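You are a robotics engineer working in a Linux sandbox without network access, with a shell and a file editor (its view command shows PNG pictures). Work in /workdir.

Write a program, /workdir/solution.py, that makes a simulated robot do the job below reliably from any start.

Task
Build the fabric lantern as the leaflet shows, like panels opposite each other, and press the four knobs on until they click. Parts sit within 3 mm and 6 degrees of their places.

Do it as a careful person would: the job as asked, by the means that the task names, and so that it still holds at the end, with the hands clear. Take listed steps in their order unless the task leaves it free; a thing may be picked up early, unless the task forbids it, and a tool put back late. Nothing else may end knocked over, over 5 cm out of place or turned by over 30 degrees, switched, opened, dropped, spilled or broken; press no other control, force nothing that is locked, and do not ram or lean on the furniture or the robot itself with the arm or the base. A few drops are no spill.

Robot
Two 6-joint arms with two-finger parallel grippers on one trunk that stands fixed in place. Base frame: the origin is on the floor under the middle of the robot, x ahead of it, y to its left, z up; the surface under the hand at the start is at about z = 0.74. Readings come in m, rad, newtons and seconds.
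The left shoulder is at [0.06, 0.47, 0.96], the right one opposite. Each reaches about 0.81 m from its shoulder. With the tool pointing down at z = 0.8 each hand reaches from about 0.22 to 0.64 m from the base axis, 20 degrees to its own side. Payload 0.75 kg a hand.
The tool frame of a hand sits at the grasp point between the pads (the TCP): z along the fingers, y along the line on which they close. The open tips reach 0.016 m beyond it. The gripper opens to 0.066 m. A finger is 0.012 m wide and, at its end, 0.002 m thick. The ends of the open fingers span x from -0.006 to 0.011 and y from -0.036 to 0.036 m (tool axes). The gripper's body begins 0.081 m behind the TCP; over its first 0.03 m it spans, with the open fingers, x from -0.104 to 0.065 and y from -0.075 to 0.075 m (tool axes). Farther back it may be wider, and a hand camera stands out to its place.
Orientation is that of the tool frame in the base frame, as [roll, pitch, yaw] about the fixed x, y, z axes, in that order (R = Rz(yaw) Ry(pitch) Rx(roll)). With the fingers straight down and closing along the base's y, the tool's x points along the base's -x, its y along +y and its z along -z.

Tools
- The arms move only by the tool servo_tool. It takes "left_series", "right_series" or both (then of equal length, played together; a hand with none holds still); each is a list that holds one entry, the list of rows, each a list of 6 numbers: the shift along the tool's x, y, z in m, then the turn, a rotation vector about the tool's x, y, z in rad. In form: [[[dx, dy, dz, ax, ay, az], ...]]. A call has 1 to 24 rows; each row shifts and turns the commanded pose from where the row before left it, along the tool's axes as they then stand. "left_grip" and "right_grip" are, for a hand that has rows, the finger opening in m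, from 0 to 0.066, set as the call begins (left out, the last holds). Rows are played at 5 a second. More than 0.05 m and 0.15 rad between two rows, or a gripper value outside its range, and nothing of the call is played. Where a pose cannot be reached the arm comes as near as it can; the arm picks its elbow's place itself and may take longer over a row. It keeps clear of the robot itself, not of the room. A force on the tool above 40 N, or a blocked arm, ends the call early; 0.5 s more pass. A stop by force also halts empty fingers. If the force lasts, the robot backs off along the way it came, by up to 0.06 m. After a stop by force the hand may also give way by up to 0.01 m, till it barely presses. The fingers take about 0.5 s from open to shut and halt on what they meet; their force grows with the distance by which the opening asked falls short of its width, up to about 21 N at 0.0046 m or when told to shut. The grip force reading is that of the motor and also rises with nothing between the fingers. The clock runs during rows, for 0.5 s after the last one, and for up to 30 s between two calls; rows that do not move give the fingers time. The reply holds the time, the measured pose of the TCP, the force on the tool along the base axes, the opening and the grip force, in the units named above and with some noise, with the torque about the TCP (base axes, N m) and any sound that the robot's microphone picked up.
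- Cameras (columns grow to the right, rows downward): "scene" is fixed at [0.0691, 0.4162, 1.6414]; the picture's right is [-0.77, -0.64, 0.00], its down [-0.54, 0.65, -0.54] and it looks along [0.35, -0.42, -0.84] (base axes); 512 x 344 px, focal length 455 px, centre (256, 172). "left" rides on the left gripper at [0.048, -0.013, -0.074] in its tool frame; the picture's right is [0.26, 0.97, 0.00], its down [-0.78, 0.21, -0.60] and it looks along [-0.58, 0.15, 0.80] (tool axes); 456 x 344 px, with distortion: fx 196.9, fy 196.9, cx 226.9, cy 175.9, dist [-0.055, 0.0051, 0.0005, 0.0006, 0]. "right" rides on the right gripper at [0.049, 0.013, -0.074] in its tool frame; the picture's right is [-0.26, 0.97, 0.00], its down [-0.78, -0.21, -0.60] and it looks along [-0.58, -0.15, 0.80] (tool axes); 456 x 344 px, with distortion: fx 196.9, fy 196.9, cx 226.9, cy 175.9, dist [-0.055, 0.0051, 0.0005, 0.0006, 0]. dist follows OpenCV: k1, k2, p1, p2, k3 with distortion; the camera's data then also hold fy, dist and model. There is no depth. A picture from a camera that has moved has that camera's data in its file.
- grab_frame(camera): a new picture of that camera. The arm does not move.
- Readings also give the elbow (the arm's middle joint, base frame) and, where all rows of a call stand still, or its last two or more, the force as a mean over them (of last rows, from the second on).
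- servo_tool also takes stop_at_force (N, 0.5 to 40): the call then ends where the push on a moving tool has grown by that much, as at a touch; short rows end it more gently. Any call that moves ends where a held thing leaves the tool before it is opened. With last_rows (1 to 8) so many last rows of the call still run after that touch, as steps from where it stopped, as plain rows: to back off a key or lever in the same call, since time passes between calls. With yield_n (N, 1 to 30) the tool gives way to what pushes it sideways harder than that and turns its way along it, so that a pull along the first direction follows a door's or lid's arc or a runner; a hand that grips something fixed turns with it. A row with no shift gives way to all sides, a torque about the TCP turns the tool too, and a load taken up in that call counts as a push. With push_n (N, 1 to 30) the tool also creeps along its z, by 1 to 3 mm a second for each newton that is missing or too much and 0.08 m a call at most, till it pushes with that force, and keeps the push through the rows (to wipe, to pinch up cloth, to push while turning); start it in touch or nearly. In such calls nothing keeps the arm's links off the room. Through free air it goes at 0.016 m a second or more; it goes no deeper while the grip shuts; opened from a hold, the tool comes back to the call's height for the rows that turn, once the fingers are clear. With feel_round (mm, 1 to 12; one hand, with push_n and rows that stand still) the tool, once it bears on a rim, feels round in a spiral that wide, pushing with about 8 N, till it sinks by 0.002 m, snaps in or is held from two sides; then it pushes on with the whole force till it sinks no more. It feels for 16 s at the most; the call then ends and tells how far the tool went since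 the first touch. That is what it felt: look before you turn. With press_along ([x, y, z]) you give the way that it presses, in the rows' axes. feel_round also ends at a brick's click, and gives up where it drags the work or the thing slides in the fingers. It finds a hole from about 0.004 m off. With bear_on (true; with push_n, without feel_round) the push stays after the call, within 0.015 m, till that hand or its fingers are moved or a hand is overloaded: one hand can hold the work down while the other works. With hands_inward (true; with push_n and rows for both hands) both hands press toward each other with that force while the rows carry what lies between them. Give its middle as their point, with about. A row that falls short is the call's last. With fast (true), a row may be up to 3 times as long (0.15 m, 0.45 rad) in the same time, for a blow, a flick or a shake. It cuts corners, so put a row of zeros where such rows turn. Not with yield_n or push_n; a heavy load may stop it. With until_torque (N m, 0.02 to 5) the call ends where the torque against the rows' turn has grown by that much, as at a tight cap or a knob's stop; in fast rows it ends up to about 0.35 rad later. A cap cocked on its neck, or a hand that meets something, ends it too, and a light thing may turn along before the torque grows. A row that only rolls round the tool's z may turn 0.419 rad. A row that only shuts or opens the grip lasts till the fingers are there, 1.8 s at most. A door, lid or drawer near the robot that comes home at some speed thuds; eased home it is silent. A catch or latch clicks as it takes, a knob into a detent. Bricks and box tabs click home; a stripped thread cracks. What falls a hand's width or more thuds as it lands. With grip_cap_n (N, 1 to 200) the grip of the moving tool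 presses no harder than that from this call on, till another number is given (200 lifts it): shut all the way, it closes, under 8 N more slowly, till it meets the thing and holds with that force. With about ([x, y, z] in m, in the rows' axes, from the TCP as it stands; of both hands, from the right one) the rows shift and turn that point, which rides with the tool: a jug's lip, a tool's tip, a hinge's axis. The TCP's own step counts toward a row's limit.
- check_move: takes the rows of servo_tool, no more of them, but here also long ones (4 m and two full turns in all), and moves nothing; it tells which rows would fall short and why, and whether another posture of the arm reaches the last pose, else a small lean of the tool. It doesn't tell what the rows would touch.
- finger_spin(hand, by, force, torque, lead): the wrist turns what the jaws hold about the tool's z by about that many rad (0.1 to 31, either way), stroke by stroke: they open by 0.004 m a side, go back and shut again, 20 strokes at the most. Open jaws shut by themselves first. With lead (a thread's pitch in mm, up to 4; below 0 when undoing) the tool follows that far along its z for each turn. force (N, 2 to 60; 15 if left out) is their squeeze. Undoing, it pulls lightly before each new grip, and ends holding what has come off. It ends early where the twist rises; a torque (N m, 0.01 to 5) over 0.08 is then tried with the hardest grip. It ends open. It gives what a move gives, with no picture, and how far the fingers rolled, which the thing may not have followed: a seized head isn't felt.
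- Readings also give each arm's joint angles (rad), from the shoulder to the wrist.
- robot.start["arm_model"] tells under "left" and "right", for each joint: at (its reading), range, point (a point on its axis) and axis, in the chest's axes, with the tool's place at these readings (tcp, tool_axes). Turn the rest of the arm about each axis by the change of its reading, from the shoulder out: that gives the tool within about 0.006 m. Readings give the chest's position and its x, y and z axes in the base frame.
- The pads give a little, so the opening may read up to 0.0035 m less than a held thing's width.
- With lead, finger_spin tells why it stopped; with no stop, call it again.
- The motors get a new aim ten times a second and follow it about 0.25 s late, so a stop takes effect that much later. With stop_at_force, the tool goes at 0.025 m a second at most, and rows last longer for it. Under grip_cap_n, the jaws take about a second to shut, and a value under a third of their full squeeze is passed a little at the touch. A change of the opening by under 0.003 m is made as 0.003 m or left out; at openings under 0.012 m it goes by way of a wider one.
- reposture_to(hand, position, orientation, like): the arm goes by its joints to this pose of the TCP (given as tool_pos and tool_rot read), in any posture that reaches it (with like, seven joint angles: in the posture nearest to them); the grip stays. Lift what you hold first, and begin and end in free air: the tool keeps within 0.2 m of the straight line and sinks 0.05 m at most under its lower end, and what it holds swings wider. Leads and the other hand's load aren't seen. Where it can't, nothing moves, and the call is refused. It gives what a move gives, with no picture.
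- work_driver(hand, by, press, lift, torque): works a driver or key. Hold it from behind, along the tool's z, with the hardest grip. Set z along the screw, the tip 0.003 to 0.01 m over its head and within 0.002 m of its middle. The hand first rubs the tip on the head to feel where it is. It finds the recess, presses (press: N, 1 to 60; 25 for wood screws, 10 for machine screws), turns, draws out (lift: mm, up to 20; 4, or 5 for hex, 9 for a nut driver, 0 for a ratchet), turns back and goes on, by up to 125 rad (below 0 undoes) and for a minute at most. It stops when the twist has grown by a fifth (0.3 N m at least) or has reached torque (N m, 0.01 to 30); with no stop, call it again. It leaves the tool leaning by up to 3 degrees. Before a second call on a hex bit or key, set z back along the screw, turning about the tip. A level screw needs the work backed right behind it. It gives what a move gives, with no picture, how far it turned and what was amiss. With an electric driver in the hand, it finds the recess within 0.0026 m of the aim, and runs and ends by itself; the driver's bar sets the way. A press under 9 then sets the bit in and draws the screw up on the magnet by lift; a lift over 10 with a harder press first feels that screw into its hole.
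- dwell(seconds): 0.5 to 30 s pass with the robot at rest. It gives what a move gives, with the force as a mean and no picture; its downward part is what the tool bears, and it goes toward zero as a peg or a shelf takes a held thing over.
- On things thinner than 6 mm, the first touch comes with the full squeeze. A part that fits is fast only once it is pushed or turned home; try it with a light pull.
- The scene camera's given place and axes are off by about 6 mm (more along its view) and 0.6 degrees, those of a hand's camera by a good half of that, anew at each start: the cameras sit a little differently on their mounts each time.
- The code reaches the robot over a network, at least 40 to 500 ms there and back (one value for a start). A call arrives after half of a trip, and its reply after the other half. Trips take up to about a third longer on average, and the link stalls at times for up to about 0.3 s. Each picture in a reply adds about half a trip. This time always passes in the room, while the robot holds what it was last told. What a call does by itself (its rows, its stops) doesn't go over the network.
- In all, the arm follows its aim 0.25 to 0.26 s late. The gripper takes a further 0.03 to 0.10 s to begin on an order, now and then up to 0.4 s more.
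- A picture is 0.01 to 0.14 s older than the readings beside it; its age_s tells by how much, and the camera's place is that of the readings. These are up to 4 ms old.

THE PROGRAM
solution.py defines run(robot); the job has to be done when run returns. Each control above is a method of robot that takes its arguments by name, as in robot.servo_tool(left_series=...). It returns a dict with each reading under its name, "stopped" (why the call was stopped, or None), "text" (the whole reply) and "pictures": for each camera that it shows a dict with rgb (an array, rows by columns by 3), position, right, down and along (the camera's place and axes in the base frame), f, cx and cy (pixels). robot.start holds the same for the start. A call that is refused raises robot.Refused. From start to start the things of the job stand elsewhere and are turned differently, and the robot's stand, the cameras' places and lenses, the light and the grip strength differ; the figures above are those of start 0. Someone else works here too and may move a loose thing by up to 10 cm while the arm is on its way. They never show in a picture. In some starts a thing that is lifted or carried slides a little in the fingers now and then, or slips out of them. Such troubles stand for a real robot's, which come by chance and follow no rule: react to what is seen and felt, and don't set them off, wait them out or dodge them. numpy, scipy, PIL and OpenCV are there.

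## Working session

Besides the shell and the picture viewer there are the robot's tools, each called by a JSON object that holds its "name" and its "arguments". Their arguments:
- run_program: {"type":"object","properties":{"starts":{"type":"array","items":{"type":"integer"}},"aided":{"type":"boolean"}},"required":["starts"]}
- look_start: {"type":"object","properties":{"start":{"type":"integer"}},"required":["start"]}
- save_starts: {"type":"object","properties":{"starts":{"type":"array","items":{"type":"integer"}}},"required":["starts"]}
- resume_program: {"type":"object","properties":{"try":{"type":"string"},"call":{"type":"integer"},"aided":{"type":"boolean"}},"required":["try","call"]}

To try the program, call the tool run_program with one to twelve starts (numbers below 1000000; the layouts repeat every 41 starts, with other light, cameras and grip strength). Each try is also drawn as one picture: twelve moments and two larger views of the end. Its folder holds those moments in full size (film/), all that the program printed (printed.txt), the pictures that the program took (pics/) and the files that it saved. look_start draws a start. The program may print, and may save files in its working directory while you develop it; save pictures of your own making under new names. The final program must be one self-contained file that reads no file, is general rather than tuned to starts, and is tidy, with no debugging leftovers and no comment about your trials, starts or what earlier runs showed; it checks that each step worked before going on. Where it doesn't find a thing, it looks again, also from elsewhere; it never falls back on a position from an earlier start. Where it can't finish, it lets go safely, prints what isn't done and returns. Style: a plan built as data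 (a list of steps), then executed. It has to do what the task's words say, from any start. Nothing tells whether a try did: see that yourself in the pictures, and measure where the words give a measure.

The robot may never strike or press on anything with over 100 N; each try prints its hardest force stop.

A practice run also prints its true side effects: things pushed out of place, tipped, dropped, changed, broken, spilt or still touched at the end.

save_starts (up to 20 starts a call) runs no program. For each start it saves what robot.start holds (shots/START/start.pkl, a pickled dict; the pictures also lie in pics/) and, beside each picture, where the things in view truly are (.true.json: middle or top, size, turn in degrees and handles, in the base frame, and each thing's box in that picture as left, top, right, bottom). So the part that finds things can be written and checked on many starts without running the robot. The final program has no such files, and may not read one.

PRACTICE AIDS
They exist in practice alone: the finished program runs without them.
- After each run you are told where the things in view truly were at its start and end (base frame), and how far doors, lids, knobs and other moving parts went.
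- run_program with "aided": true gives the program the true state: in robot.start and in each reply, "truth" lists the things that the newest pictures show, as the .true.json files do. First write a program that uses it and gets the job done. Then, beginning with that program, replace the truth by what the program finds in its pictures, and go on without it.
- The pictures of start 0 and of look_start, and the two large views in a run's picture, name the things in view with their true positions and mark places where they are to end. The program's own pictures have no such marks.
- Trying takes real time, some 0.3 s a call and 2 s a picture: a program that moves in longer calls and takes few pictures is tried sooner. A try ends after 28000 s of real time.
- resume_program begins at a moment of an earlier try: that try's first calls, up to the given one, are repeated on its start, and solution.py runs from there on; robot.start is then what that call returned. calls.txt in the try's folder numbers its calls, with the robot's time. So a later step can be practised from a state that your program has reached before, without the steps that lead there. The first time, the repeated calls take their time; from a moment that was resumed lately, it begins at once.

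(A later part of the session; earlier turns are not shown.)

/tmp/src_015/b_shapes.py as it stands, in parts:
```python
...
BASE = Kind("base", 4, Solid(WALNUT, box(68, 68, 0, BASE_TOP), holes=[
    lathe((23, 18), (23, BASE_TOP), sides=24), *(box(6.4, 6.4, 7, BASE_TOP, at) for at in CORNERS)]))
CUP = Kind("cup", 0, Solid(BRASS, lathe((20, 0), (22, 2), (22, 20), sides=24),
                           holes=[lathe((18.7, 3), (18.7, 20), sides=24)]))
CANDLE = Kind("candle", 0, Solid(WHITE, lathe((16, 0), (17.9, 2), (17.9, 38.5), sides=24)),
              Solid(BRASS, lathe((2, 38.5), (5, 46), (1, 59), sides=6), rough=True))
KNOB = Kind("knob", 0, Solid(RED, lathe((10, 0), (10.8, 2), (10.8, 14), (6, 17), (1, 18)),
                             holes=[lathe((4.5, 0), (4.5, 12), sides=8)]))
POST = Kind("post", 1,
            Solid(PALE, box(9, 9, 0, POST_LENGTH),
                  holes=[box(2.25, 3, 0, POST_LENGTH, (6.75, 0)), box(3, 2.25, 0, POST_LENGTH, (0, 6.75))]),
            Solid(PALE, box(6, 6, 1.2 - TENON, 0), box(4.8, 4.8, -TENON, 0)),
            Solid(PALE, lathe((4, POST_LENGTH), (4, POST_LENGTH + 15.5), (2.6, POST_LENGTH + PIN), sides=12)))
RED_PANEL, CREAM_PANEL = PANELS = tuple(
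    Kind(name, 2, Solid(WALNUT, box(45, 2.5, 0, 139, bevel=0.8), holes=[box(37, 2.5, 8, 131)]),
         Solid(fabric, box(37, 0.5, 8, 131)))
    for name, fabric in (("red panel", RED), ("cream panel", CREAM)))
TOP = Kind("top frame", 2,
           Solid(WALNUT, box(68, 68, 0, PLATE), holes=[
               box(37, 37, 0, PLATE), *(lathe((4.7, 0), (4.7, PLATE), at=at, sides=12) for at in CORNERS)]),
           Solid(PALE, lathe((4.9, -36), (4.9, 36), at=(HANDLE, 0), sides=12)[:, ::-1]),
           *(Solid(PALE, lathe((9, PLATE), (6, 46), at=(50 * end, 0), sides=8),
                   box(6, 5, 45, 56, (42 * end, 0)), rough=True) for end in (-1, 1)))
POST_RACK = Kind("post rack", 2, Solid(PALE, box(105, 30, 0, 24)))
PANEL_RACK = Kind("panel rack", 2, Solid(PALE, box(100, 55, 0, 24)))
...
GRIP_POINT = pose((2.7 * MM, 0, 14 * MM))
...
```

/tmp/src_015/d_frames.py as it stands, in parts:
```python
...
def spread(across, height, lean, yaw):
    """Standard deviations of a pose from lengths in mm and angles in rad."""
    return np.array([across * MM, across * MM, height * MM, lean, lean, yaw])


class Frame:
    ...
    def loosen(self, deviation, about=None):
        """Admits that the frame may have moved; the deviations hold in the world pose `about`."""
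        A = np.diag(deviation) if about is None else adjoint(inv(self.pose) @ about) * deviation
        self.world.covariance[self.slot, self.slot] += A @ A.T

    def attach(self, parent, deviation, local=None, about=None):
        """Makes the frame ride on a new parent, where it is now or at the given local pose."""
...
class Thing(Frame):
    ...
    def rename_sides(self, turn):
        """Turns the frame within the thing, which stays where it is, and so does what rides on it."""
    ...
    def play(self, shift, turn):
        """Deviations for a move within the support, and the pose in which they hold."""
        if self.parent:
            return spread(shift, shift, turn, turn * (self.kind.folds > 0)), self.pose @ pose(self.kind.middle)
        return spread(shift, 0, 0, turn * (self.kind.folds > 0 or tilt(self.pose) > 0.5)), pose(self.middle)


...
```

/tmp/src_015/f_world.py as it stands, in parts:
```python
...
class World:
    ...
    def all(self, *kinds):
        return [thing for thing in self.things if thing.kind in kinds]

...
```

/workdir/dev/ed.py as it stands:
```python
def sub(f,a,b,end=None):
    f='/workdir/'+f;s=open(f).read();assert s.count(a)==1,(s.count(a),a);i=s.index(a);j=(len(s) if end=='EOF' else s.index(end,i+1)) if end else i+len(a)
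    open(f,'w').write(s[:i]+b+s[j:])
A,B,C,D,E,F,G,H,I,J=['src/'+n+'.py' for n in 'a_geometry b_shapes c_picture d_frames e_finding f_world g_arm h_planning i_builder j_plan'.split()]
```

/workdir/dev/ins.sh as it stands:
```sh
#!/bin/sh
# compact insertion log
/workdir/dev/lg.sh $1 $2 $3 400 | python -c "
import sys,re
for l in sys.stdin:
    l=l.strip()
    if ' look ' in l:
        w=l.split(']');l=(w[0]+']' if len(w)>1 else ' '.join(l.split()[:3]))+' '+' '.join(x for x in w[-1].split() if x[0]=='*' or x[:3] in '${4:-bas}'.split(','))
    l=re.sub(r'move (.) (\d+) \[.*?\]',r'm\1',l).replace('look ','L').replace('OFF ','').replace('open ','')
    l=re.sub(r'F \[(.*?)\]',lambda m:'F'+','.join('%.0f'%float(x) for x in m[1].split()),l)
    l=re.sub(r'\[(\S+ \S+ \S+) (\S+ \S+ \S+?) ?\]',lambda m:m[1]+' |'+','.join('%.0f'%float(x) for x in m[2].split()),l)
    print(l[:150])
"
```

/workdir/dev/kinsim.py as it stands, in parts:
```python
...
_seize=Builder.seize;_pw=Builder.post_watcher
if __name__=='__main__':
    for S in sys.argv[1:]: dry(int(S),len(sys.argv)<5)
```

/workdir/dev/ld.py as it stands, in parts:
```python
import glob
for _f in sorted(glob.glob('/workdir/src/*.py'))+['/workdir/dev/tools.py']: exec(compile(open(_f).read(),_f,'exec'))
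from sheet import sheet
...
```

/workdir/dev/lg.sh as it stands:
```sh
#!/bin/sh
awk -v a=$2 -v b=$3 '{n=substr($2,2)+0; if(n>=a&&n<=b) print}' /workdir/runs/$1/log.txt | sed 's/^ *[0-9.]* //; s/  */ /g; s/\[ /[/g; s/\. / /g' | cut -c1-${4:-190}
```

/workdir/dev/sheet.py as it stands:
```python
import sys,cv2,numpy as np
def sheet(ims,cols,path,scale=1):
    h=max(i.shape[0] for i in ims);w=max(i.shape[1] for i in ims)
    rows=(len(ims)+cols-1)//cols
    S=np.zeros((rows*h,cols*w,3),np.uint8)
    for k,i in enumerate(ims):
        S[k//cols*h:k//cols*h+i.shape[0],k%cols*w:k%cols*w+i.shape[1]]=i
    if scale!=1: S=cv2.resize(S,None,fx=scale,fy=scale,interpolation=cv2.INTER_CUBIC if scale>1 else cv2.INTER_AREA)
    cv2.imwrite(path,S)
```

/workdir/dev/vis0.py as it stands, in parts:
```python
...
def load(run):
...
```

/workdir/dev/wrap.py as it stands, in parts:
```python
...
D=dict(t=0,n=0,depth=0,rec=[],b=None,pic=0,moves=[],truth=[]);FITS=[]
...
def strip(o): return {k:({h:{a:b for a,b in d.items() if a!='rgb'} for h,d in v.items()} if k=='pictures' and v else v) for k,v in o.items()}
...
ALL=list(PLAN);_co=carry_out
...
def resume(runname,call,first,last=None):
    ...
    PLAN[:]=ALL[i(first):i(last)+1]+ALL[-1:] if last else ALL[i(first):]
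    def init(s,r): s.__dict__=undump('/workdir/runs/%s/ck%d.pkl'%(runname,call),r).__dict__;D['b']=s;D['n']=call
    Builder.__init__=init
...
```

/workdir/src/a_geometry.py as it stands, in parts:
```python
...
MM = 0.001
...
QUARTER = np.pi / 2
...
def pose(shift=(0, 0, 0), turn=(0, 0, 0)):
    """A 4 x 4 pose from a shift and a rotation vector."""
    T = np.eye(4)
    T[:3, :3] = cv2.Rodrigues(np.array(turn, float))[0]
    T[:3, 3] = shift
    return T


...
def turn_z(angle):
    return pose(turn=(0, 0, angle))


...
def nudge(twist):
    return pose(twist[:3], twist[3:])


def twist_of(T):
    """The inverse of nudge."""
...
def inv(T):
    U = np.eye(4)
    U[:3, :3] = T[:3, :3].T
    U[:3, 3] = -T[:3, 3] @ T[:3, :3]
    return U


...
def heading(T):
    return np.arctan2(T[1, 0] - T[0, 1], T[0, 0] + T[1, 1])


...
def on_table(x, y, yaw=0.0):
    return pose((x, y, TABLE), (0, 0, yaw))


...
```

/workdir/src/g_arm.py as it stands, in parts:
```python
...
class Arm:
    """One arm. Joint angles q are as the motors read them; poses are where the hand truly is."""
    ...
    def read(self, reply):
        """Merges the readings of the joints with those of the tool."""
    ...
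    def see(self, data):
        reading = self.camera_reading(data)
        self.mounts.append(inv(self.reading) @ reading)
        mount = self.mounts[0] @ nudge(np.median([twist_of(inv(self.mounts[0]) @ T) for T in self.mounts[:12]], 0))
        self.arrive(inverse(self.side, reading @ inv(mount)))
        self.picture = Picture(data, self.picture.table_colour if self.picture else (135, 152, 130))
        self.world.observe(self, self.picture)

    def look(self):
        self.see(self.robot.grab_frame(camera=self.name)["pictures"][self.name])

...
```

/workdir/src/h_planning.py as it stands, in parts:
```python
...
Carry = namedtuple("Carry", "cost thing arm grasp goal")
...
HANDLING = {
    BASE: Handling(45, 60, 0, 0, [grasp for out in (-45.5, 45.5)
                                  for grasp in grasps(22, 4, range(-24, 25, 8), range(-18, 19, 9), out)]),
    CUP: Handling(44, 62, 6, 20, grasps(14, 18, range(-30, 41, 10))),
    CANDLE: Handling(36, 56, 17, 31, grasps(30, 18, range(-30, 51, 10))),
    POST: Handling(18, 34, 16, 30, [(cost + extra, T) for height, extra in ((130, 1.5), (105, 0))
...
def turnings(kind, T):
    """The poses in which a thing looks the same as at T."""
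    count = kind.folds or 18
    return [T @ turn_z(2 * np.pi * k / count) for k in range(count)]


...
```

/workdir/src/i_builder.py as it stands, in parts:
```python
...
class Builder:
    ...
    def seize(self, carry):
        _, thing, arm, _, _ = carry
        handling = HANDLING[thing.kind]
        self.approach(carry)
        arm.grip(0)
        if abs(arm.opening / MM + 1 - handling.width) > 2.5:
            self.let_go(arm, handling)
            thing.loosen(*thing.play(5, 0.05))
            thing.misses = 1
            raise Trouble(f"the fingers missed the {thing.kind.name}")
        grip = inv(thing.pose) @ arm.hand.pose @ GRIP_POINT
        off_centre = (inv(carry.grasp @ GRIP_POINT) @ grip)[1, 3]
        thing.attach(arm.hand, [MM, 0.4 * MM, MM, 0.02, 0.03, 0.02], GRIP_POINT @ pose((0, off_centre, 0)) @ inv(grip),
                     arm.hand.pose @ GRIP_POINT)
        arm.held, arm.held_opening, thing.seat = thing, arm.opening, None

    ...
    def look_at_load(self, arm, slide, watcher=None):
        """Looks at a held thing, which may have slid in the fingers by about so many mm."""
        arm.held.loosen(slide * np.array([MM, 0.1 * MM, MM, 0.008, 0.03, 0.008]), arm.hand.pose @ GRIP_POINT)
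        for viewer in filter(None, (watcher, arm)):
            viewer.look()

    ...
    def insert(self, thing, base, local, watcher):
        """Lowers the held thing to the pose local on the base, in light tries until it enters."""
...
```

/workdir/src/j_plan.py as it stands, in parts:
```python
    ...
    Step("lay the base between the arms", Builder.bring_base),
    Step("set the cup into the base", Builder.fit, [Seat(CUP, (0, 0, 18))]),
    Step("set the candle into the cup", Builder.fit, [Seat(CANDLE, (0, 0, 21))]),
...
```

```bash
cd /workdir; sed -i "s/^    l=l.strip()/    l=l.strip()\n    if '>' in l: print(l[:110]);continue/" dev/ins.sh; dev/ins.sh 019_start3 124 146; echo; dev/ins.sh 019_start2 221 240; echo; dev/ins.sh 019_start0 343 385
```

```text
c124 Lr -6 0.7 27.4 |10,4,-5 *pos:97 bas:88
c125 Ll -4.9 -3.1 27.7 |-34,-5,39 *pos:94 bas:99
c126 ml F0,-3,5 17.3 -1.8 -0.4 17.8 |3,4,1
c127 ml F-0,-3,3 17.3 -0.8 0.7 19.1 |2,2,-0
c128 ml F2,-5,3 17.3 -0.1 1.4 17.8 |4,1,1
c129 ml F-0,-1,3 17.3 0.4 0 19.6 |2,-2,2
c130 Lr 0.1 0 19.7 |2,-1,0 *pos:85 bas:88
c131 Ll 0.4 0.6 19.2 |5,-1,2 *pos:92 bas:98
c132 ml F6,-17,4 17.3 1.4 -1.2 17.7 |-8,-3,2
c133 ml F-6,18,-2 17.3 1.5 -1.7 26.7 |-8,-3,2
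c134 Lr 1.1 -1.2 28.3 |-4,1,1 *pos:96 bas:84
c135 Ll 1.5 0.2 27.8 |12,-2,2 *pos:91 bas:96
c136 ml F4,-14,6 17.3 0.5 -0.7 19 |-3,-1,-2
c137 ml F-0,-1,3 17.3 -0 1.7 21.2 |6,-0,1
c138 ml F0,-3,3 17.3 -0.1 1.5 20 |2,-0,0
c139 ml F2,-8,5 17.3 0 0.5 19 |-2,1,-0
c140 Lr 0.3 0.7 19.3 |-1,1,-0 *pos:85 bas:85
c141 Ll 0.7 1.7 18.9 |2,-1,-1 *pos:88 bas:98
c142 ml F1,-2,4 17.3 0.9 0.4 21.1 |-0,2,1
c143 ml F2,-7,6 17.3 1 -0 19.2 |-1,-0,-4
c144 ml F1,-3,2 17.3 1.5 0.6 19.5 |3,-2,2
c145 ml F1,-3,3 17.3 -0.2 -0.5 20.2 |-0,0,-1
c146 Lr -0.1 -0.5 20.3 |-1,1,-2 *pos:86 bas:86

c221 Lr -3.2 4.5 32.4 |27,19,-2 *pos:99 bas:85
c222 Ll -0.4 2.3 34.9 |8,-2,-6 *pos:78 bas:77
c223 ml F1,-0,4 17.1 1 0.1 21.2 |-1,0,1
c224 ml F3,-5,3 17.1 -1.4 1.5 16.2 |3,4,-0
c225 ml F1,-0,3 17.1 0.7 1.1 22.1 |4,0,2
c226 ml F2,-2,3 17.1 -0.1 1 20.7 |1,2,0
c227 Lr -0.1 0.9 20.7 |1,2,0 *pos:97 bas:84
c228 Ll -0.7 1.2 20.4 |1,3,-1 *pos:73 bas:73
c229 ml F1,-2,2 17.1 -0.6 0.7 20.3 |1,0,-1
c230 ml F1,0,3 17.1 0.1 0.4 20.9 |1,-1,-1
c231 Lr 0.2 0.4 20.8 |1,-2,-1 *pos:99 bas:84
c232 Ll -0.4 0.7 20.4 |0,0,-0 *pos:67/64 bas:74
c233 ml F1,-1,7 17.1 0.5 0 14.7 |1,-4,-2
c234 ml F1,-2,-4 17.1 -1.3 -0 22.8 |2,2,0
c235 Lr -1.6 -0.1 22.8 |2,1,-0 *pos:98 bas:86
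c236 Ll -0.8 -0.3 24.3 |1,1,-1 *pos:62/69 bas:71
c237 ml F1,-0,3 17.1 0.9 -0.9 20.4 |-1,-3,-0
c238 ml F0,-1,2 17.1 -0.4 0.6 20.3 |0,1,0
c239 Lr -0.3 0.6 20.3 |0,0,0 *pos:99 bas:81
c240 Ll -0.8 1.1 20.5 |1,2,1 *pos:79 bas:77

c343 Lr -1.2 1.7 0.4 |5,-5,29 bas:95
c343 ===== slide cream panel 1 into the grooves
c343 >fit cream panel[0 -50 24.]
c343 >examine cream panel[429 -307 815.]
c344 mr F8,0,-0 24.0
c345 Lr bas:82
c345 >seize cream panel[399 -403 816.] right cost 0.2 lean 0 goal [252 -95 764.]
c346 mr F6,1,-2 24.0
c347 mr F-7,-0,-1 24.0
c348 Lr 
c349 mr F8,1,-0 24.0
c350 Lr 
c351 mr F1,0,3 24.0
c352 mr F1,-1,3 24.0
c353 mr F3,-0,5 4.0
c354 mr F1,1,-6 4.0
c354 >carry_over right 0.17300000000000001
c354 >park left
c355 ml F0,-1,-6 34.4
c357 mr F1,-0,3 4.0
c357 >post_watcher right
c359 ml F-5,7,1 34.4
c359 >insert cream panel[248 -96 1003.] base[299 -77 752.] left
c360 Ll 0 4.1 168.7 |4,-3,7 bas:75 *cre:79
c361 Lr 0.3 -11.3 168.7 |-108,-2,2 *cre:44/79 bas:100
c362 mr F6,8,4 4.0 0.5 -0.2 163 |-6,-3,-5
c363 Ll -2.9 20.9 164.8 |96,1,56 bas:82 *cre:43/79
c364 Lr -2.5 18 170 |120,18,1 *cre:30/94 bas:100
c365 mr F5,9,3 4.0 1.1 0.4 162.2 |2,2,1
c366 mr F5,11,4 4.0 0.2 1 161 |3,-1,-1
c367 mr F5,8,3 4.0 -0.2 -1.4 165.4 |-5,-1,2
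c368 mr F5,9,4 4.0 -0.4 0.6 164.3 |1,0,0
c369 >forget cream panel[428 -305 816.]
c369 Ll 2 -2.3 159.7 |-16,-16,7 bas:75 *cre:75
c370 Lr 2.3 -17.8 160.2 |-124,-19,-12 *cre:39/74 bas:92
c371 mr F4,6,4 4.0 -0.2 0.1 165.3 |-5,-3,-2
c372 mr F4,8,4 4.0 -0.6 0.6 164.3 |0,1,-2
c373 mr F6,10,4 4.0 0.1 0 163.1 |1,0,5
c374 Ll -2.7 20.1 164.7 |99,-1,66 bas:82 *cre:43/74
c375 Lr -1.3 0.3 168 |-2,8,9 *cre:30/92 bas:65/66
c376 mr F6,9,4 4.0 0 -0.9 162.4 |-0,2,-1
c377 mr F6,10,4 4.0 -0.9 0.2 161.3 |6,2,-0
c378 mr F6,12,4 4.0 0 -0.4 161.1 |1,2,-2
c379 Ll -0.5 17.9 158 |103,-7,41 bas:83 *cre:39/77
c380 Lr -0.6 15.6 162.7 |115,6,6 *cre:36/83 bas:100
c381 mr F6,11,3 4.0 -0.2 0.4 162.7 |2,1,-1
c382 Ll 1.7 -0 158.2 |2,-12,5 bas:76 *cre:79
c383 Lr 1.9 -15.7 158.2 |-111,-11,-3 *cre:43/94 bas:100
c384 mr F5,8,5 4.0 0.7 0.1 165.4 |-5,-5,4
c385 mr F5,10,5 4.0 0 -0.3 164.1 |-1,-2,1
```

```bash
cd /workdir; cat dev/ov.py; python - <<'E'
import sys;sys.path.insert(0,'dev')
import cv2,glob,numpy as np
f=lambda r,n:cv2.imread(glob.glob(f'runs/{r}/o{n:04d}*.jpg')[0])
cv2.imwrite('v/a.png',np.vstack([np.hstack([f('019_start3',130),f('019_start3',131)]),np.hstack([f('019_start2',231),f('019_start2',232)])]))
E
```

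```text
import sys,glob,cv2;sys.path.insert(0,'/workdir/dev')
from sheet import sheet
ims=[]
for a in sys.argv[1:]:
    if 'start' in a: run=a;continue
    n,*c=a.split(':');im=cv2.imread(glob.glob(f'/workdir/runs/{run}/o{int(n):04d}*.jpg')[0])
    if c:
        x,y,r=map(int,c);im=cv2.resize(cv2.getRectSubPix(im,(2*r,2*r),(x,y)),(480,480),interpolation=cv2.INTER_CUBIC)
    cv2.putText(im,n,(5,20),0,.7,(0,0,255),2);ims.append(im)
big=ims[0].shape[1]>500
sheet(ims,min(len(ims),2 if big and len(ims)<5 else 3),'/workdir/v/a.png',(1 if len(ims)==1 else .8 if len(ims)<5 else .55) if big else 1)
```

View /workdir/v/a.png

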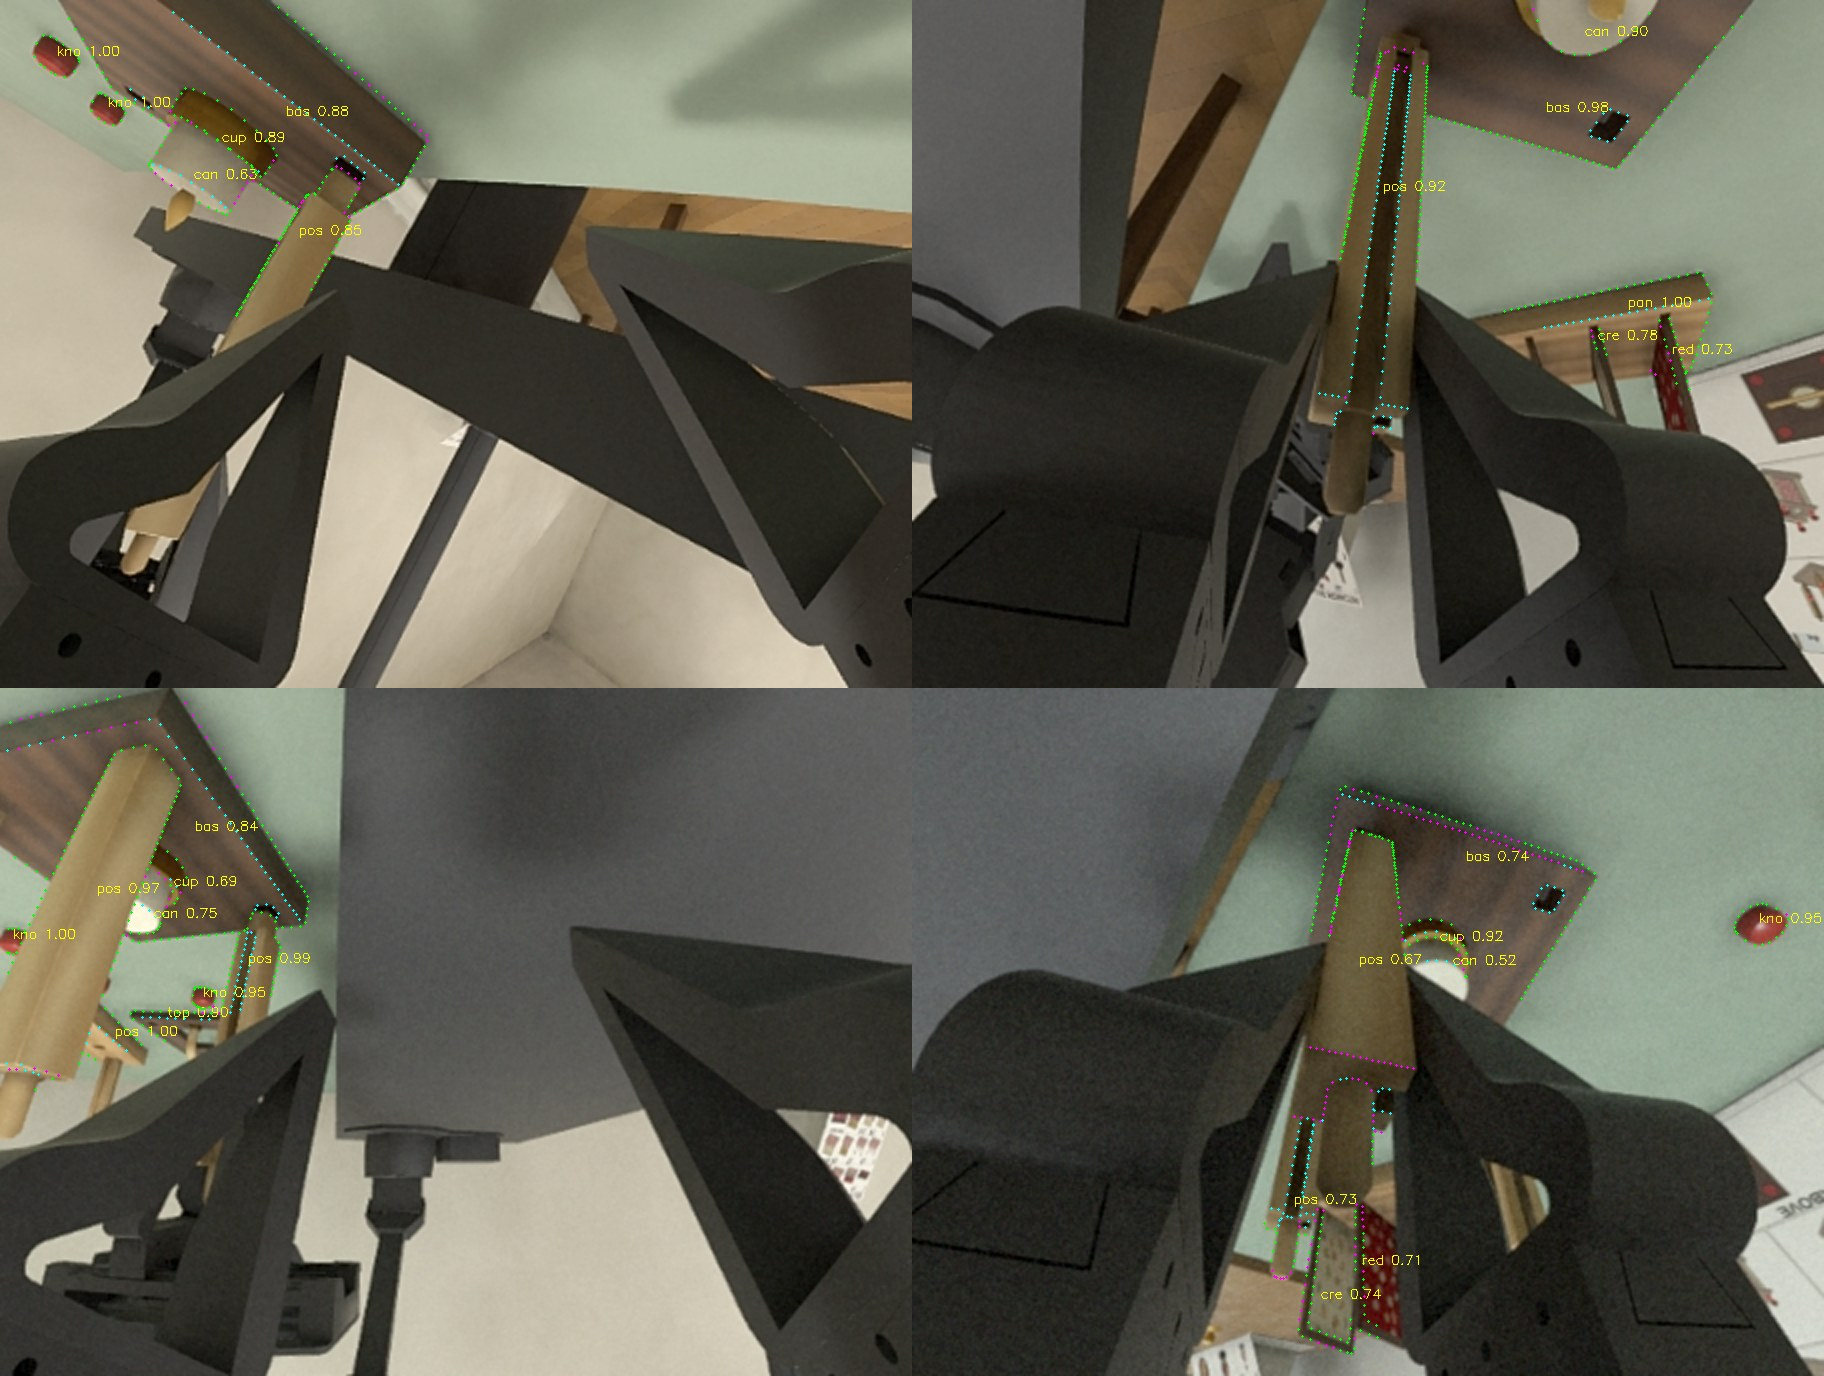

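```bash
cd /workdir; python - <<'E'
import sys;sys.path.insert(0,'dev')
import cv2,glob,numpy as np,pickle
f=lambda r,n:cv2.imread(glob.glob(f'runs/{r}/o{n:04d}*.jpg')[0])
cv2.imwrite('v/a.png',np.hstack([f('019_start0',360),f('019_start0',361)]))
rec,_=pickle.load(open('runs/019_start2/rec2.pkl','rb'))
print(rec[232][2].keys());print(rec[232][2]['truth'][:3])
E
ls runs/019_start2/pics | head -8; ls runs/019_start2/pics | wc -l; cat dev/tools.py | head -40
```

```text
dict_keys(['stopped', 'text', 'taken', 'truth', 'pictures'])
[{'name': 'lantern base', 'centre': [0.293, -0.075, 0.752], 'size': [0.136, 0.136, 0.024], 'yaw': -68.0, 'tilt': 0, 'foot_top_z': [0.74, 0.764]}, {'name': 'brass candle cup', 'centre': [0.293, -0.076, 0.767], 'size': [0.044, 0.044, 0.02], 'yaw': -35.0, 'tilt': 0, 'foot_top_z': [0.757, 0.777]}, {'name': 'battery candle', 'centre': [0.294, -0.076, 0.79], 'size': [0.036, 0.036, 0.059], 'yaw': -75.0, 'tilt': 0, 'foot_top_z': [0.761, 0.82]}]
000_left.json
000_left.png
000_right.json
000_right.png
000_scene.json
000_scene.png
005_left.json
005_left.png
286
# dev helpers, exec'd after the sources
import pickle,sys,time,glob,os
sys.path.insert(0,'/workdir/dev')
np.set_printoptions(suppress=True,linewidth=200,precision=2)
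def NAMES(): return {'lantern base':BASE,'brass candle cup':CUP,'battery candle':CANDLE,'grooved post':POST,'red lantern panel':RED_PANEL,'cream lantern panel':CREAM_PANEL,'lantern top frame':TOP,'red knob':KNOB,'post block':POST_RACK,'panel block':PANEL_RACK,'leaflet':None}
def from_truth(w,T):
    N=NAMES();g=lambda *k:[t for t in T if N[t['name']] in k]
    for t in g(BASE,CUP,CANDLE,TOP,KNOB):
        k=N[t['name']];w.add(k,None,on_table(*t['centre'][:2],np.radians(t['yaw'])),spread(.4,.1,.001,.008*(k.folds>0)))
    for rk,ks in((POST_RACK,(POST,)),(PANEL_RACK,(RED_PANEL,CREAM_PANEL))):
        ts=sorted(g(*ks),key=lambda t:-t['centre'][1]);c=np.array([t['centre'][:2] for t in ts])
        if len(c)<2: continue
        d=c[-1]-c[0];r=w.add(rk,None,on_table(*(g(rk)[0]['centre'][:2] if g(rk) else c.mean(0)),np.arctan2(d[1],d[0])),spread(1.5,.1,.001,.008))
        for t in ts:
            k=N[t['name']];P=on_table(*t['centre'][:2],np.radians(t['yaw']))@up(.024 if k is POST else .006)
            x=w.add(k,r,inv(r.pose)@P,spread(1,.3,.004,.02))
            if k is not POST: x.loosen([0,0,0,.05,0,0],P@up(.07))
_fit=Matcher.fit;FITS=[]
def fit(s,X,S):
    m=_fit(s,X,S)
    if m: o,f=s.last;FITS.append((s.kind,m,o,f,s.picture.project(apply(m.pose,o.points))))
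    return m
Matcher.fit=fit
def overlay(rgb,fits,s=2,text=True):
    im=cv2.resize((255*(rgb[...,::-1]/255.)**.75).astype('u1'),None,fx=s,fy=s,interpolation=cv2.INTER_CUBIC)
    for k,m,o,f,px in fits:
        for u,ok,mat in zip(px,f,o.materials):
            cv2.circle(im,tuple(int(round(x)) for x in((u+.5)*s-.5)),1 if s>1.9 else 0,((255,255,0) if mat==LIGHT else (0,255,0)) if ok else (255,0,255),-1)
        if text: cv2.putText(im,'%s %.2f'%(k.name[:5],m.quality),tuple(int(x) for x in px.mean(0)*s),0,.45,(0,255,255))
    return im
class Stub:
    def __init__(s,start): s.start=start
```

View /workdir/v/a.png

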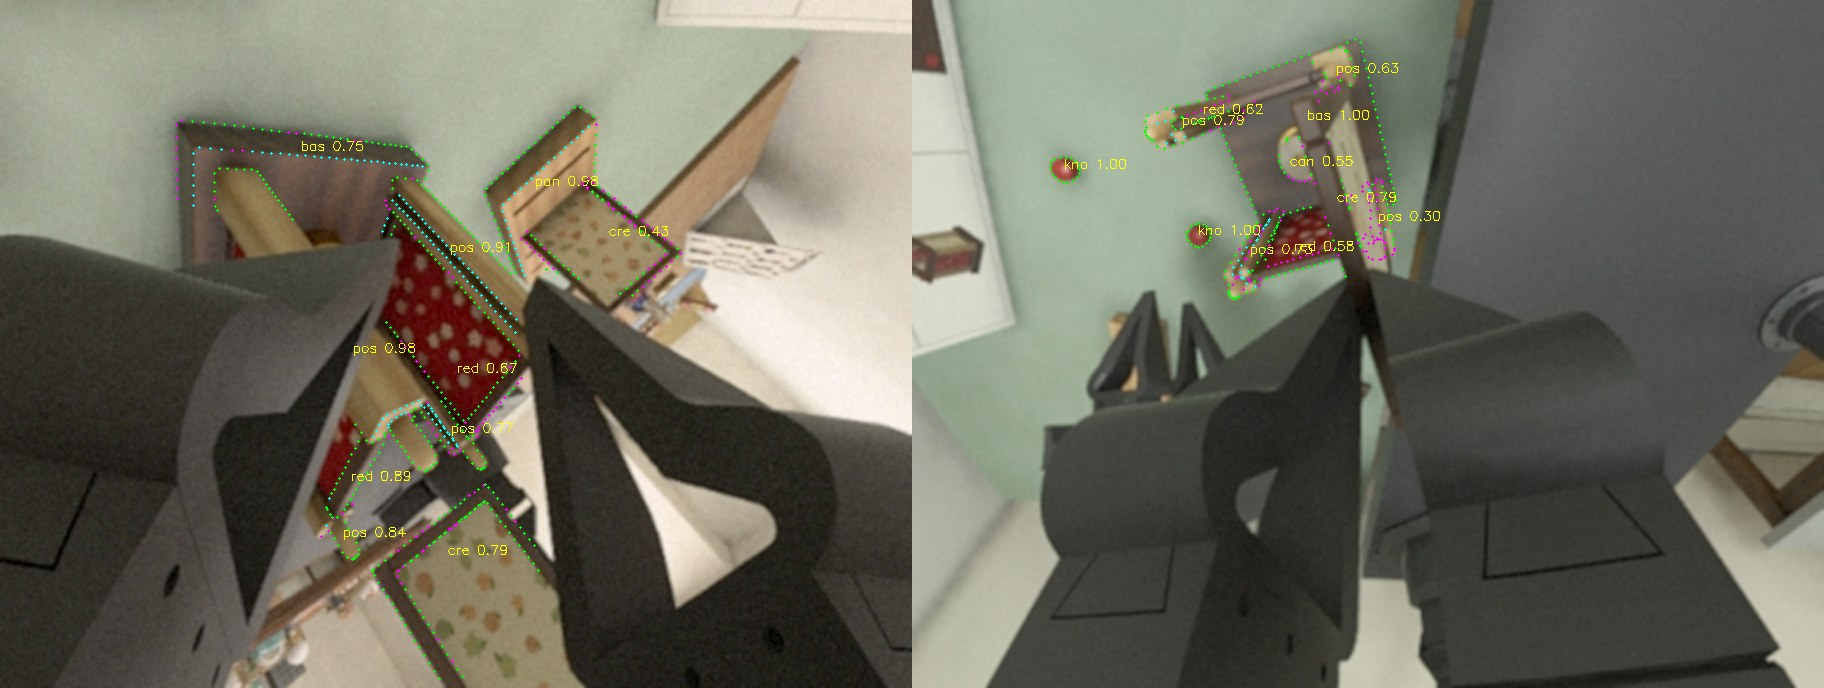

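```bash
cd /workdir; python - <<'E'
exec(open('dev/ed.py').read())
sub(I,'''        grip = inv(thing.pose) @ arm.hand.pose @ GRIP_POINT
''','''        self.take_hold(carry)

    @staticmethod
    def take_hold(carry):
        """From now on the thing rides on the hand, centred between the fingers and flat against them."""
        _, thing, arm, grasp, _ = carry
        off = twist_of(inv(grasp @ GRIP_POINT) @ inv(thing.pose) @ arm.hand.pose @ GRIP_POINT) * [1, 0, 1, 0.5, 1, 0.5]
        thing.attach(arm.hand, [0.8 * MM, 0.4 * MM, 0.8 * MM, 0.015, 0.02, 0.02],
                     GRIP_POINT @ inv(grasp @ GRIP_POINT @ nudge(off)), arm.hand.pose @ GRIP_POINT)
''','        arm.held, arm.held_opening')
E
cat > dev/rp.py <<'E'
# replay of a recorded run through the current filter code:  rp.py RUN upto [show_from] ; keeps overlays in /tmp/rp/
import glob
for _f in sorted(glob.glob('/workdir/src/*.py')): exec(compile(open(_f).read(),_f,'exec'))
exec(open('/workdir/dev/wrap.py').read())
import re,json
NM={'lantern base':BASE,'brass candle cup':CUP,'battery candle':CANDLE,'grooved post':POST,'red lantern panel':RED_PANEL,'cream lantern panel':CREAM_PANEL,'lantern top frame':TOP,'red knob':KNOB,'post block':POST_RACK,'panel block':PANEL_RACK}
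def true_of(th,T):
    c=[np.array(t['centre']) for t in T if NM.get(t['name']) is th.kind]
    c=min(c,key=lambda p:norm(p-th.middle)) if c else None
    return c if c is not None and norm(c-th.middle)<.035 else None
def replay(runname,upto,hook=None,show=1e9):
    global log
    d='/workdir/runs/%s/'%runname;rec=pickle.load(open(d+'rec2.pkl','rb'))[0];os.makedirs('/tmp/rp/'+runname,exist_ok=True);os.chdir('/tmp/rp/'+runname)
    ev={}
    for l in open(d+'log.txt'):
        if m:=re.match(r' *\S+ c(\d+) +(>.*|=====.*)',l): ev.setdefault(int(m[1]),[]).append(m[2])
    pics={h:[p for p in sorted(glob.glob(d+'pics/*_%s.png'%h),key=lambda p:int(p.split('/')[-1].split('_')[0]))][1:] for h in('left','right')}
    log=lambda *a:D['n']>=show and print('c%d'%D['n'],*a)
    class R: start=rec[0][2]
    Arm.take_command=lambda a:None;D['n']=0;D['quiet']=1;D.pop('ins',0);b=Builder(R);w=b.world;A={a.name:a for a in b.arms};carry=None;seat=None;slide=2;done=None;last=None
    for n,(name,k,o) in enumerate(rec[:upto+1]):
        D['n']=n;D['quiet']=n<show
        if name=='grab_frame':
            a=A[k['camera']];p=dict(o['pictures'][a.name]);p['rgb']=cv2.imread(pics[a.name].pop(0))[...,::-1].copy()
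            for x in b.arms:
                if x.held and last!='grab_frame':
                    Arm.look=lambda a:None;b.look_at_load(x,slide);slide=.1
                    if 'ins' in D: D['ins'][1].loosen(*D['ins'][1].play(.2,.002))
            if hook: hook(b,a,n,p,o,0)
            a.see(p)
            if hook: hook(b,a,n,p,o,1)
        elif n:
            for a in b.arms:
                a.read(o);g=k.get(a.name+'_grip')
                if g==0 and carry and a.opening>.002:
                    th=carry;G=inv(th.pose)@a.hand.pose
                    b.take_hold(Carry(0,th,a,min((T for c,T in HANDLING[th.kind].grasps),key=lambda T:norm(twist_of(inv(T)@G)*[9,9,9,1,1,1])),None));slide=2
                elif g and a.held:
                    th=a.held
                    if 'ins' in D: th.attach(D['ins'][1],spread(1,1.5,.015,.02*(th.kind.folds>0)));done=D['ins'];done[1].loosen(*done[1].play(.5,.005));a.held=None
                    else: th.attach(None,spread(.1,.1,.001,0),on_table(*th.pose[:2,3],heading(th.pose)));a.held=None;th.loosen(*th.play(3,.04))
                if a.held and 'ins' in D and (inv(D['ins'][1].pose@D['ins'][2])@a.held.pose)[2,3]<(HANDLING[a.held.kind].entry+2)*MM: slide=1
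        last=name
        for e in ev.get(n,[]):
            if e.startswith('====='):
                if done: done[0].attach(done[1],spread(.3,.15,.003,.025*(done[0].kind is POST)+.004),done[2]);done[0].seat=seat;done=None
                D.pop('ins',0);st=next(s for s in ALL if s.text==e[6:].strip());seat=st.arguments[0] if st.arguments else None
                if 'the cup into' in e:
                    B=w.all(BASE)[0];B.rename_sides(turn_z(QUARTER*round((-1.17-heading(B.pose))/QUARTER)))
            if m:=re.match(r'>seize ([a-z ]+)\[(.*?)\]',e): carry=min([t for t in w.things if t.kind.name==m[1]],key=lambda t:norm(t.middle*1e3-np.array(m[2].split(),float)),default=None)
            if e.startswith('>insert'):
                th=next(a.held for a in b.arms if a.held);B=w.all(BASE)[0]
                D['ins']=th,B,min(turnings(th.kind,seat.local),key=lambda T:norm(twist_of(inv(B.pose@T)@th.pose)[3:]))
    return b
if __name__=='__main__':
    E={}
    def hook(b,a,n,p,o,post):
        h=[x.held for x in b.arms if x.held]
        if post and h and 'ins' in D:
            t,tb=true_of(h[0],o['truth']),true_of(D['ins'][1],o['truth'])
            q=[x for x in D['q'] if x[0]=='*']
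            if t is not None and tb is not None: E.setdefault(h[0],[]).append((n,a.held is h[0],(h[0].middle-D['ins'][1].middle-t+tb)*1e3,q[0].split(':')[1]+'!'*('!' in q[0]) if q else '-'))
    t=time.time();b=replay(sys.argv[1],int(sys.argv[2]),hook,int(sys.argv[3]) if sys.argv[3:] else 1e9)
    for th,L in E.items():
        X=np.array([x[2] for x in L]);print(sys.argv[1][-7:],th.kind.name[:4],'c%d'%L[0][0],'n',len(L),'err',X[1:].mean(0),'max',abs(X[1:]).max(0),'own',*[x[3] for x in L if x[1]][:3],'watch',*[x[3] for x in L if not x[1]][:3])
    print('%.0f s'%(time.time()-t))
E
cat > dev/bench.sh <<'E'
export OMP_NUM_THREADS=1; cd /workdir
python dev/rp.py 019_start0 385 > /tmp/b0.txt 2>&1 &
(python dev/rp.py 019_start2 260; python dev/rp.py 019_start3 165) > /tmp/b1.txt 2>&1; wait; cat /tmp/b0.txt /tmp/b1.txt
E
sh dev/bench.sh
```

```text
Traceback (most recent call last):
  File "/workdir/dev/rp.py", line 63, in <module>
    t=time.time();b=replay(sys.argv[1],int(sys.argv[2]),hook,int(sys.argv[3]) if sys.argv[3:] else 1e9)
                    ~~~~~~^^^^^^^^^^^^^^^^^^^^^^^^^^^^^^^^^^^^^^^^^^^^^^^^^^^^^^^^^^^^^^^^^^^^^^^^^^^^^
  File "/workdir/dev/rp.py", line 52, in replay
    th=next(a.held for a in b.arms if a.held);B=w.all(BASE)[0]
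StopIteration
Traceback (most recent call last):
  File "/workdir/dev/rp.py", line 63, in <module>
    t=time.time();b=replay(sys.argv[1],int(sys.argv[2]),hook,int(sys.argv[3]) if sys.argv[3:] else 1e9)
                    ~~~~~~^^^^^^^^^^^^^^^^^^^^^^^^^^^^^^^^^^^^^^^^^^^^^^^^^^^^^^^^^^^^^^^^^^^^^^^^^^^^^
  File "/workdir/dev/rp.py", line 52, in replay
    th=next(a.held for a in b.arms if a.held);B=w.all(BASE)[0]
StopIteration
Traceback (most recent call last):
  File "/workdir/dev/rp.py", line 63, in <module>
    t=time.time();b=replay(sys.argv[1],int(sys.argv[2]),hook,int(sys.argv[3]) if sys.argv[3:] else 1e9)
                    ~~~~~~^^^^^^^^^^^^^^^^^^^^^^^^^^^^^^^^^^^^^^^^^^^^^^^^^^^^^^^^^^^^^^^^^^^^^^^^^^^^^
  File "/workdir/dev/rp.py", line 52, in replay
    th=next(a.held for a in b.arms if a.held);B=w.all(BASE)[0]
StopIteration
```

```bash
cd /workdir; OMP_NUM_THREADS=1 python dev/rp.py 019_start3 60 0 2>&1 | cut -c1-150 | head -24; ls runs/019_start3/pics | grep png | head -12 | xargs; grep -c ' look ' runs/019_start3/log.txt; ls runs/019_start3/pics | grep -c png
```

```text
c0 FOUND top frame[473.  52. 768.] tilt 0
c0 FOUND post rack[588. 304. 752.] tilt 0
c0 FOUND knob[365.  55. 749.] tilt 0
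c0 FOUND knob[359. 112. 749.] tilt 0
c0 FOUND knob[439. 374. 749.] tilt 0
c0 FOUND knob[472. 221. 749.] tilt 0
c0 look l  
c0 FOUND base[ 311. -282.  752.] tilt 0
c0 FOUND cup[520. -65. 750.] tilt 0
c0 look r  top:95 kno:100 kno:100
c4 FOUND panel rack[ 528. -240.  752.] tilt 0
c4 look r  bas:99 cup:97
c6 look r  RK:100 cre!:41/37 bas!:100 red:84 cre:98 red:94 top:95 cup:33/91 kno!:100
c8 look l  top:90 RK:100 pos:97 pos:89 pos:94 kno:100 kno:100
c10 FOUND candle[607.  82. 769.] tilt 0
c10 look l  top:94 RK:96 pos!:65/69 RK:100 red:68/66 bas:89 cre:75 red:88 cre!:67/60 cup:53/77 kno:100
c12 look l  pos:88 pos:53/91 RK:98 top:98 can:87 kno:100 kno:100
c14 look r  RK:87 cre:84 bas:98 red!:83
c16 look l  bas:98 RK:97 top:76 red:83 cre:77 red:71 can!:47/47 cup:72
c19 look l  pos!:29/31 RK:95 top:100 RK:79 red!:50/67 cre!:78 red!:39/56 cre!:33/31 can:91 kno:100 cup:96 kno:100
c22 look r  RK:100 top:94 red:74 RK:100 pos:90 pos:99 can:75 cup:94 kno:90
c24 look r  RK:95 bas:100 cre!:43
c26 look l  RK:100 pos:94 pos:89 pos:94 kno:100 kno!:100
c28 look r  RK:87 cre!:33/46 red!:78 bas:100 cre:97 red:93 can:66/100
000_left.png 000_right.png 000_scene.png 005_right.png 007_right.png 010_left.png 012_left.png 015_left.png 017_right.png 020_left.png 024_left.png 028_right.png
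109
110
```

```bash
cd /workdir; OMP_NUM_THREADS=1 python dev/rp.py 019_start3 160 36 2>&1 | cut -c1-150 | tail -14
```

```text
c38 look r  bas:93 RK:92 cre:80 red:80 cre:97 red:91
c40 look r  bas:90 RK:98 cre:81 red:90 cre:92 red:85
c46 look r  top:83 bas!:0/0 RK!:70 cup:75 kno:100
c49 look r  red:100 RK:94 top:99 RK:95 pos:98 cup:93 can:72
c51 look r  red:88 RK:95 top:97 RK:95 pos:95 cup:93 can:68/80
Traceback (most recent call last):
  File "/workdir/dev/rp.py", line 63, in <module>
    t=time.time();b=replay(sys.argv[1],int(sys.argv[2]),hook,int(sys.argv[3]) if sys.argv[3:] else 1e9)
                    ~~~~~~^^^^^^^^^^^^^^^^^^^^^^^^^^^^^^^^^^^^^^^^^^^^^^^^^^^^^^^^^^^^^^^^^^^^^^^^^^^^^
  File "/workdir/dev/rp.py", line 52, in replay
    th=next(a.held for a in b.arms if a.held);B=w.all(BASE)[0]
StopIteration
```

```bash
cd /workdir; sed -i "s/>seize (\[a-z \]+)/>seize +([a-z ]+)/" dev/rp.py; sh dev/bench.sh
```

```text
Traceback (most recent call last):
  File "/workdir/dev/rp.py", line 63, in <module>
    t=time.time();b=replay(sys.argv[1],int(sys.argv[2]),hook,int(sys.argv[3]) if sys.argv[3:] else 1e9)
                    ~~~~~~^^^^^^^^^^^^^^^^^^^^^^^^^^^^^^^^^^^^^^^^^^^^^^^^^^^^^^^^^^^^^^^^^^^^^^^^^^^^^
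  File "/workdir/dev/rp.py", line 52, in replay
    th=next(a.held for a in b.arms if a.held);B=w.all(BASE)[0]
StopIteration
_start2 cup c88 n 6 err [-0.3  0.4  0. ] max [0.6 0.6 0.3] own 88 90 88 watch 99 88 95
_start2 cand c114 n 10 err [-0.4  0.2  0.5] max [0.8 0.9 0.8] own 42/35! 23/12! 23/9! watch 76 57/42 72
_start2 post c169 n 8 err [ 0.4 -1.   0.5] max [1.  1.7 0.9] own 92 87 90 watch 83 96 96
_start2 post c199 n 4 err [0.5 1.2 0.9] max [0.6 1.5 1.2] own 92 90 watch 97 88
_start2 post c221 n 20 err [-1.   0.1  0.4] max [1.6 0.9 1.1] own 69/64 72 68/63 watch 95 99 99
11 s
_start3 cup c58 n 4 err [0.6 0.8 0. ] max [0.8 1.1 0.1] own 85 82 watch 68/66 69/68
_start3 cand c80 n 4 err [0.5 0.2 0.8] max [0.7 0.6 1.2] own 33/45! 34/46! watch 86 78
_start3 post c124 n 18 err [ 1.7 -1.3  2.7] max [2.1 3.  3.7] own 93 89 93 watch 95 94 86
7 s
```

```bash
cd /workdir; OMP_NUM_THREADS=1 python dev/rp.py 019_start0 385 0 2>&1 | cut -c1-150 | tail -12 | head -5; python dev/ov.py 019_start2 115:400:250:170 114:400:250:250 232:480:330:220 019_start3 81:400:250:170 131:490:90:90 130:330:200:90 019_start0 361:430:220:170 305:430:220:170 331:430:220:170 2>&1 | tail -1; grep ' look r.*\*red' runs/019_start0/log.txt | cut -c1-20 | xargs
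```

```text
c124 look r OFF [ -0.2  -1.4  11.4  -2.4  -3.  -16.5] bas:56/61 RK:90 top!:64/57 pos:81 *cup:99 kno:100 kno:82
c125 look l OFF [  0.4  -0.7  11.4  -2.1  -3.1 -15.5] bas:96 *cup:72
c130 look r OFF [  2.2  -2.1  -1.8  -2.2  -9.3 -18.2] bas:65/64 RK:93 top:83 pos:76 cup:64/60 kno:100 kno:86
c131 look l OFF [  1.4  -1.1  -2.1 -17.1 -32.4 -18.2] bas:98 cup:73 kno:92
c135 look r  kno:82 kno:91
IndexError: list index out of range
575.8 c305 look 581.2 c309 look 620.2 c328 look 630.2 c334 look 633.4 c337 look
```

```bash
cd /workdir; grep ' look .*\*can' runs/019_start[23]/log.txt | awk '{print $2,$4}' | xargs; dev/lg.sh 019_start0 131 140 140; python dev/ov.py 019_start2 115:450:300:200 114:450:300:300 232:480:330:220 019_start3 80:450:300:300 131:490:90:90 130:330:200:90 019_start0 361:430:220:170 305:430:220:170 334:430:220:170 2>&1 | tail -1
```

```text
258.3 look 258.3 look 268.6 look 268.6 look 273.4 look 273.4 look 283.7 look 283.7 look 289.5 look 289.5 look 163.9 look 163.9 look 169.0 look 169.0 look
c131 look l OFF [-0.1 -0.5 -0.3 -4.9 -1.7 -5 ] bas:95 RK:98 red!:71 cre!:80 red!:70 cre!:78 cup:68/68 can:71 kno:88
c131 ===== set the candle into the cup
c131 >fit candle[0 0 21.]
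c131 >seize candle[494 -93 769.] right cost 1.1 lean 10 goal [299 -77 761.]
c131 >park left
c132 move l 19 [288.5 438.5 1068.2] F [6.5 -1.7 3 ] open 62.5 
c133 move r 1 [269.9 -219.2 863.7] F [0.1 0.5 2.1] open 56.0 
c134 move r 17 [485.8 -96.9 810.8] F [-9.1 -9.3 0.8] open 56.0 
c135 look r RK!:83 can:99 kno:82 kno:95
c136 move r 9 [496.8 -90.2 771.3] F [-8.8 -6.1 2.1] open 56.0 
c137 move r 7 [493.6 -91.3 771.3] F [-6.8 -5.6 3 ] open 56.0 
c138 move r 7 [492.5 -92.5 769.5] F [-10.3 -8.1 3.5] open 56.0 
c139 move r 1 [493.4 -92.3 769.3] F [-11.8 -8.3 2.8] open 34.2 
c140 move r 6 [492.9 -93.1 799.4] F [0.5 1.1 -5.2] open 34.2 
c140 >carry_over right 0.031
```

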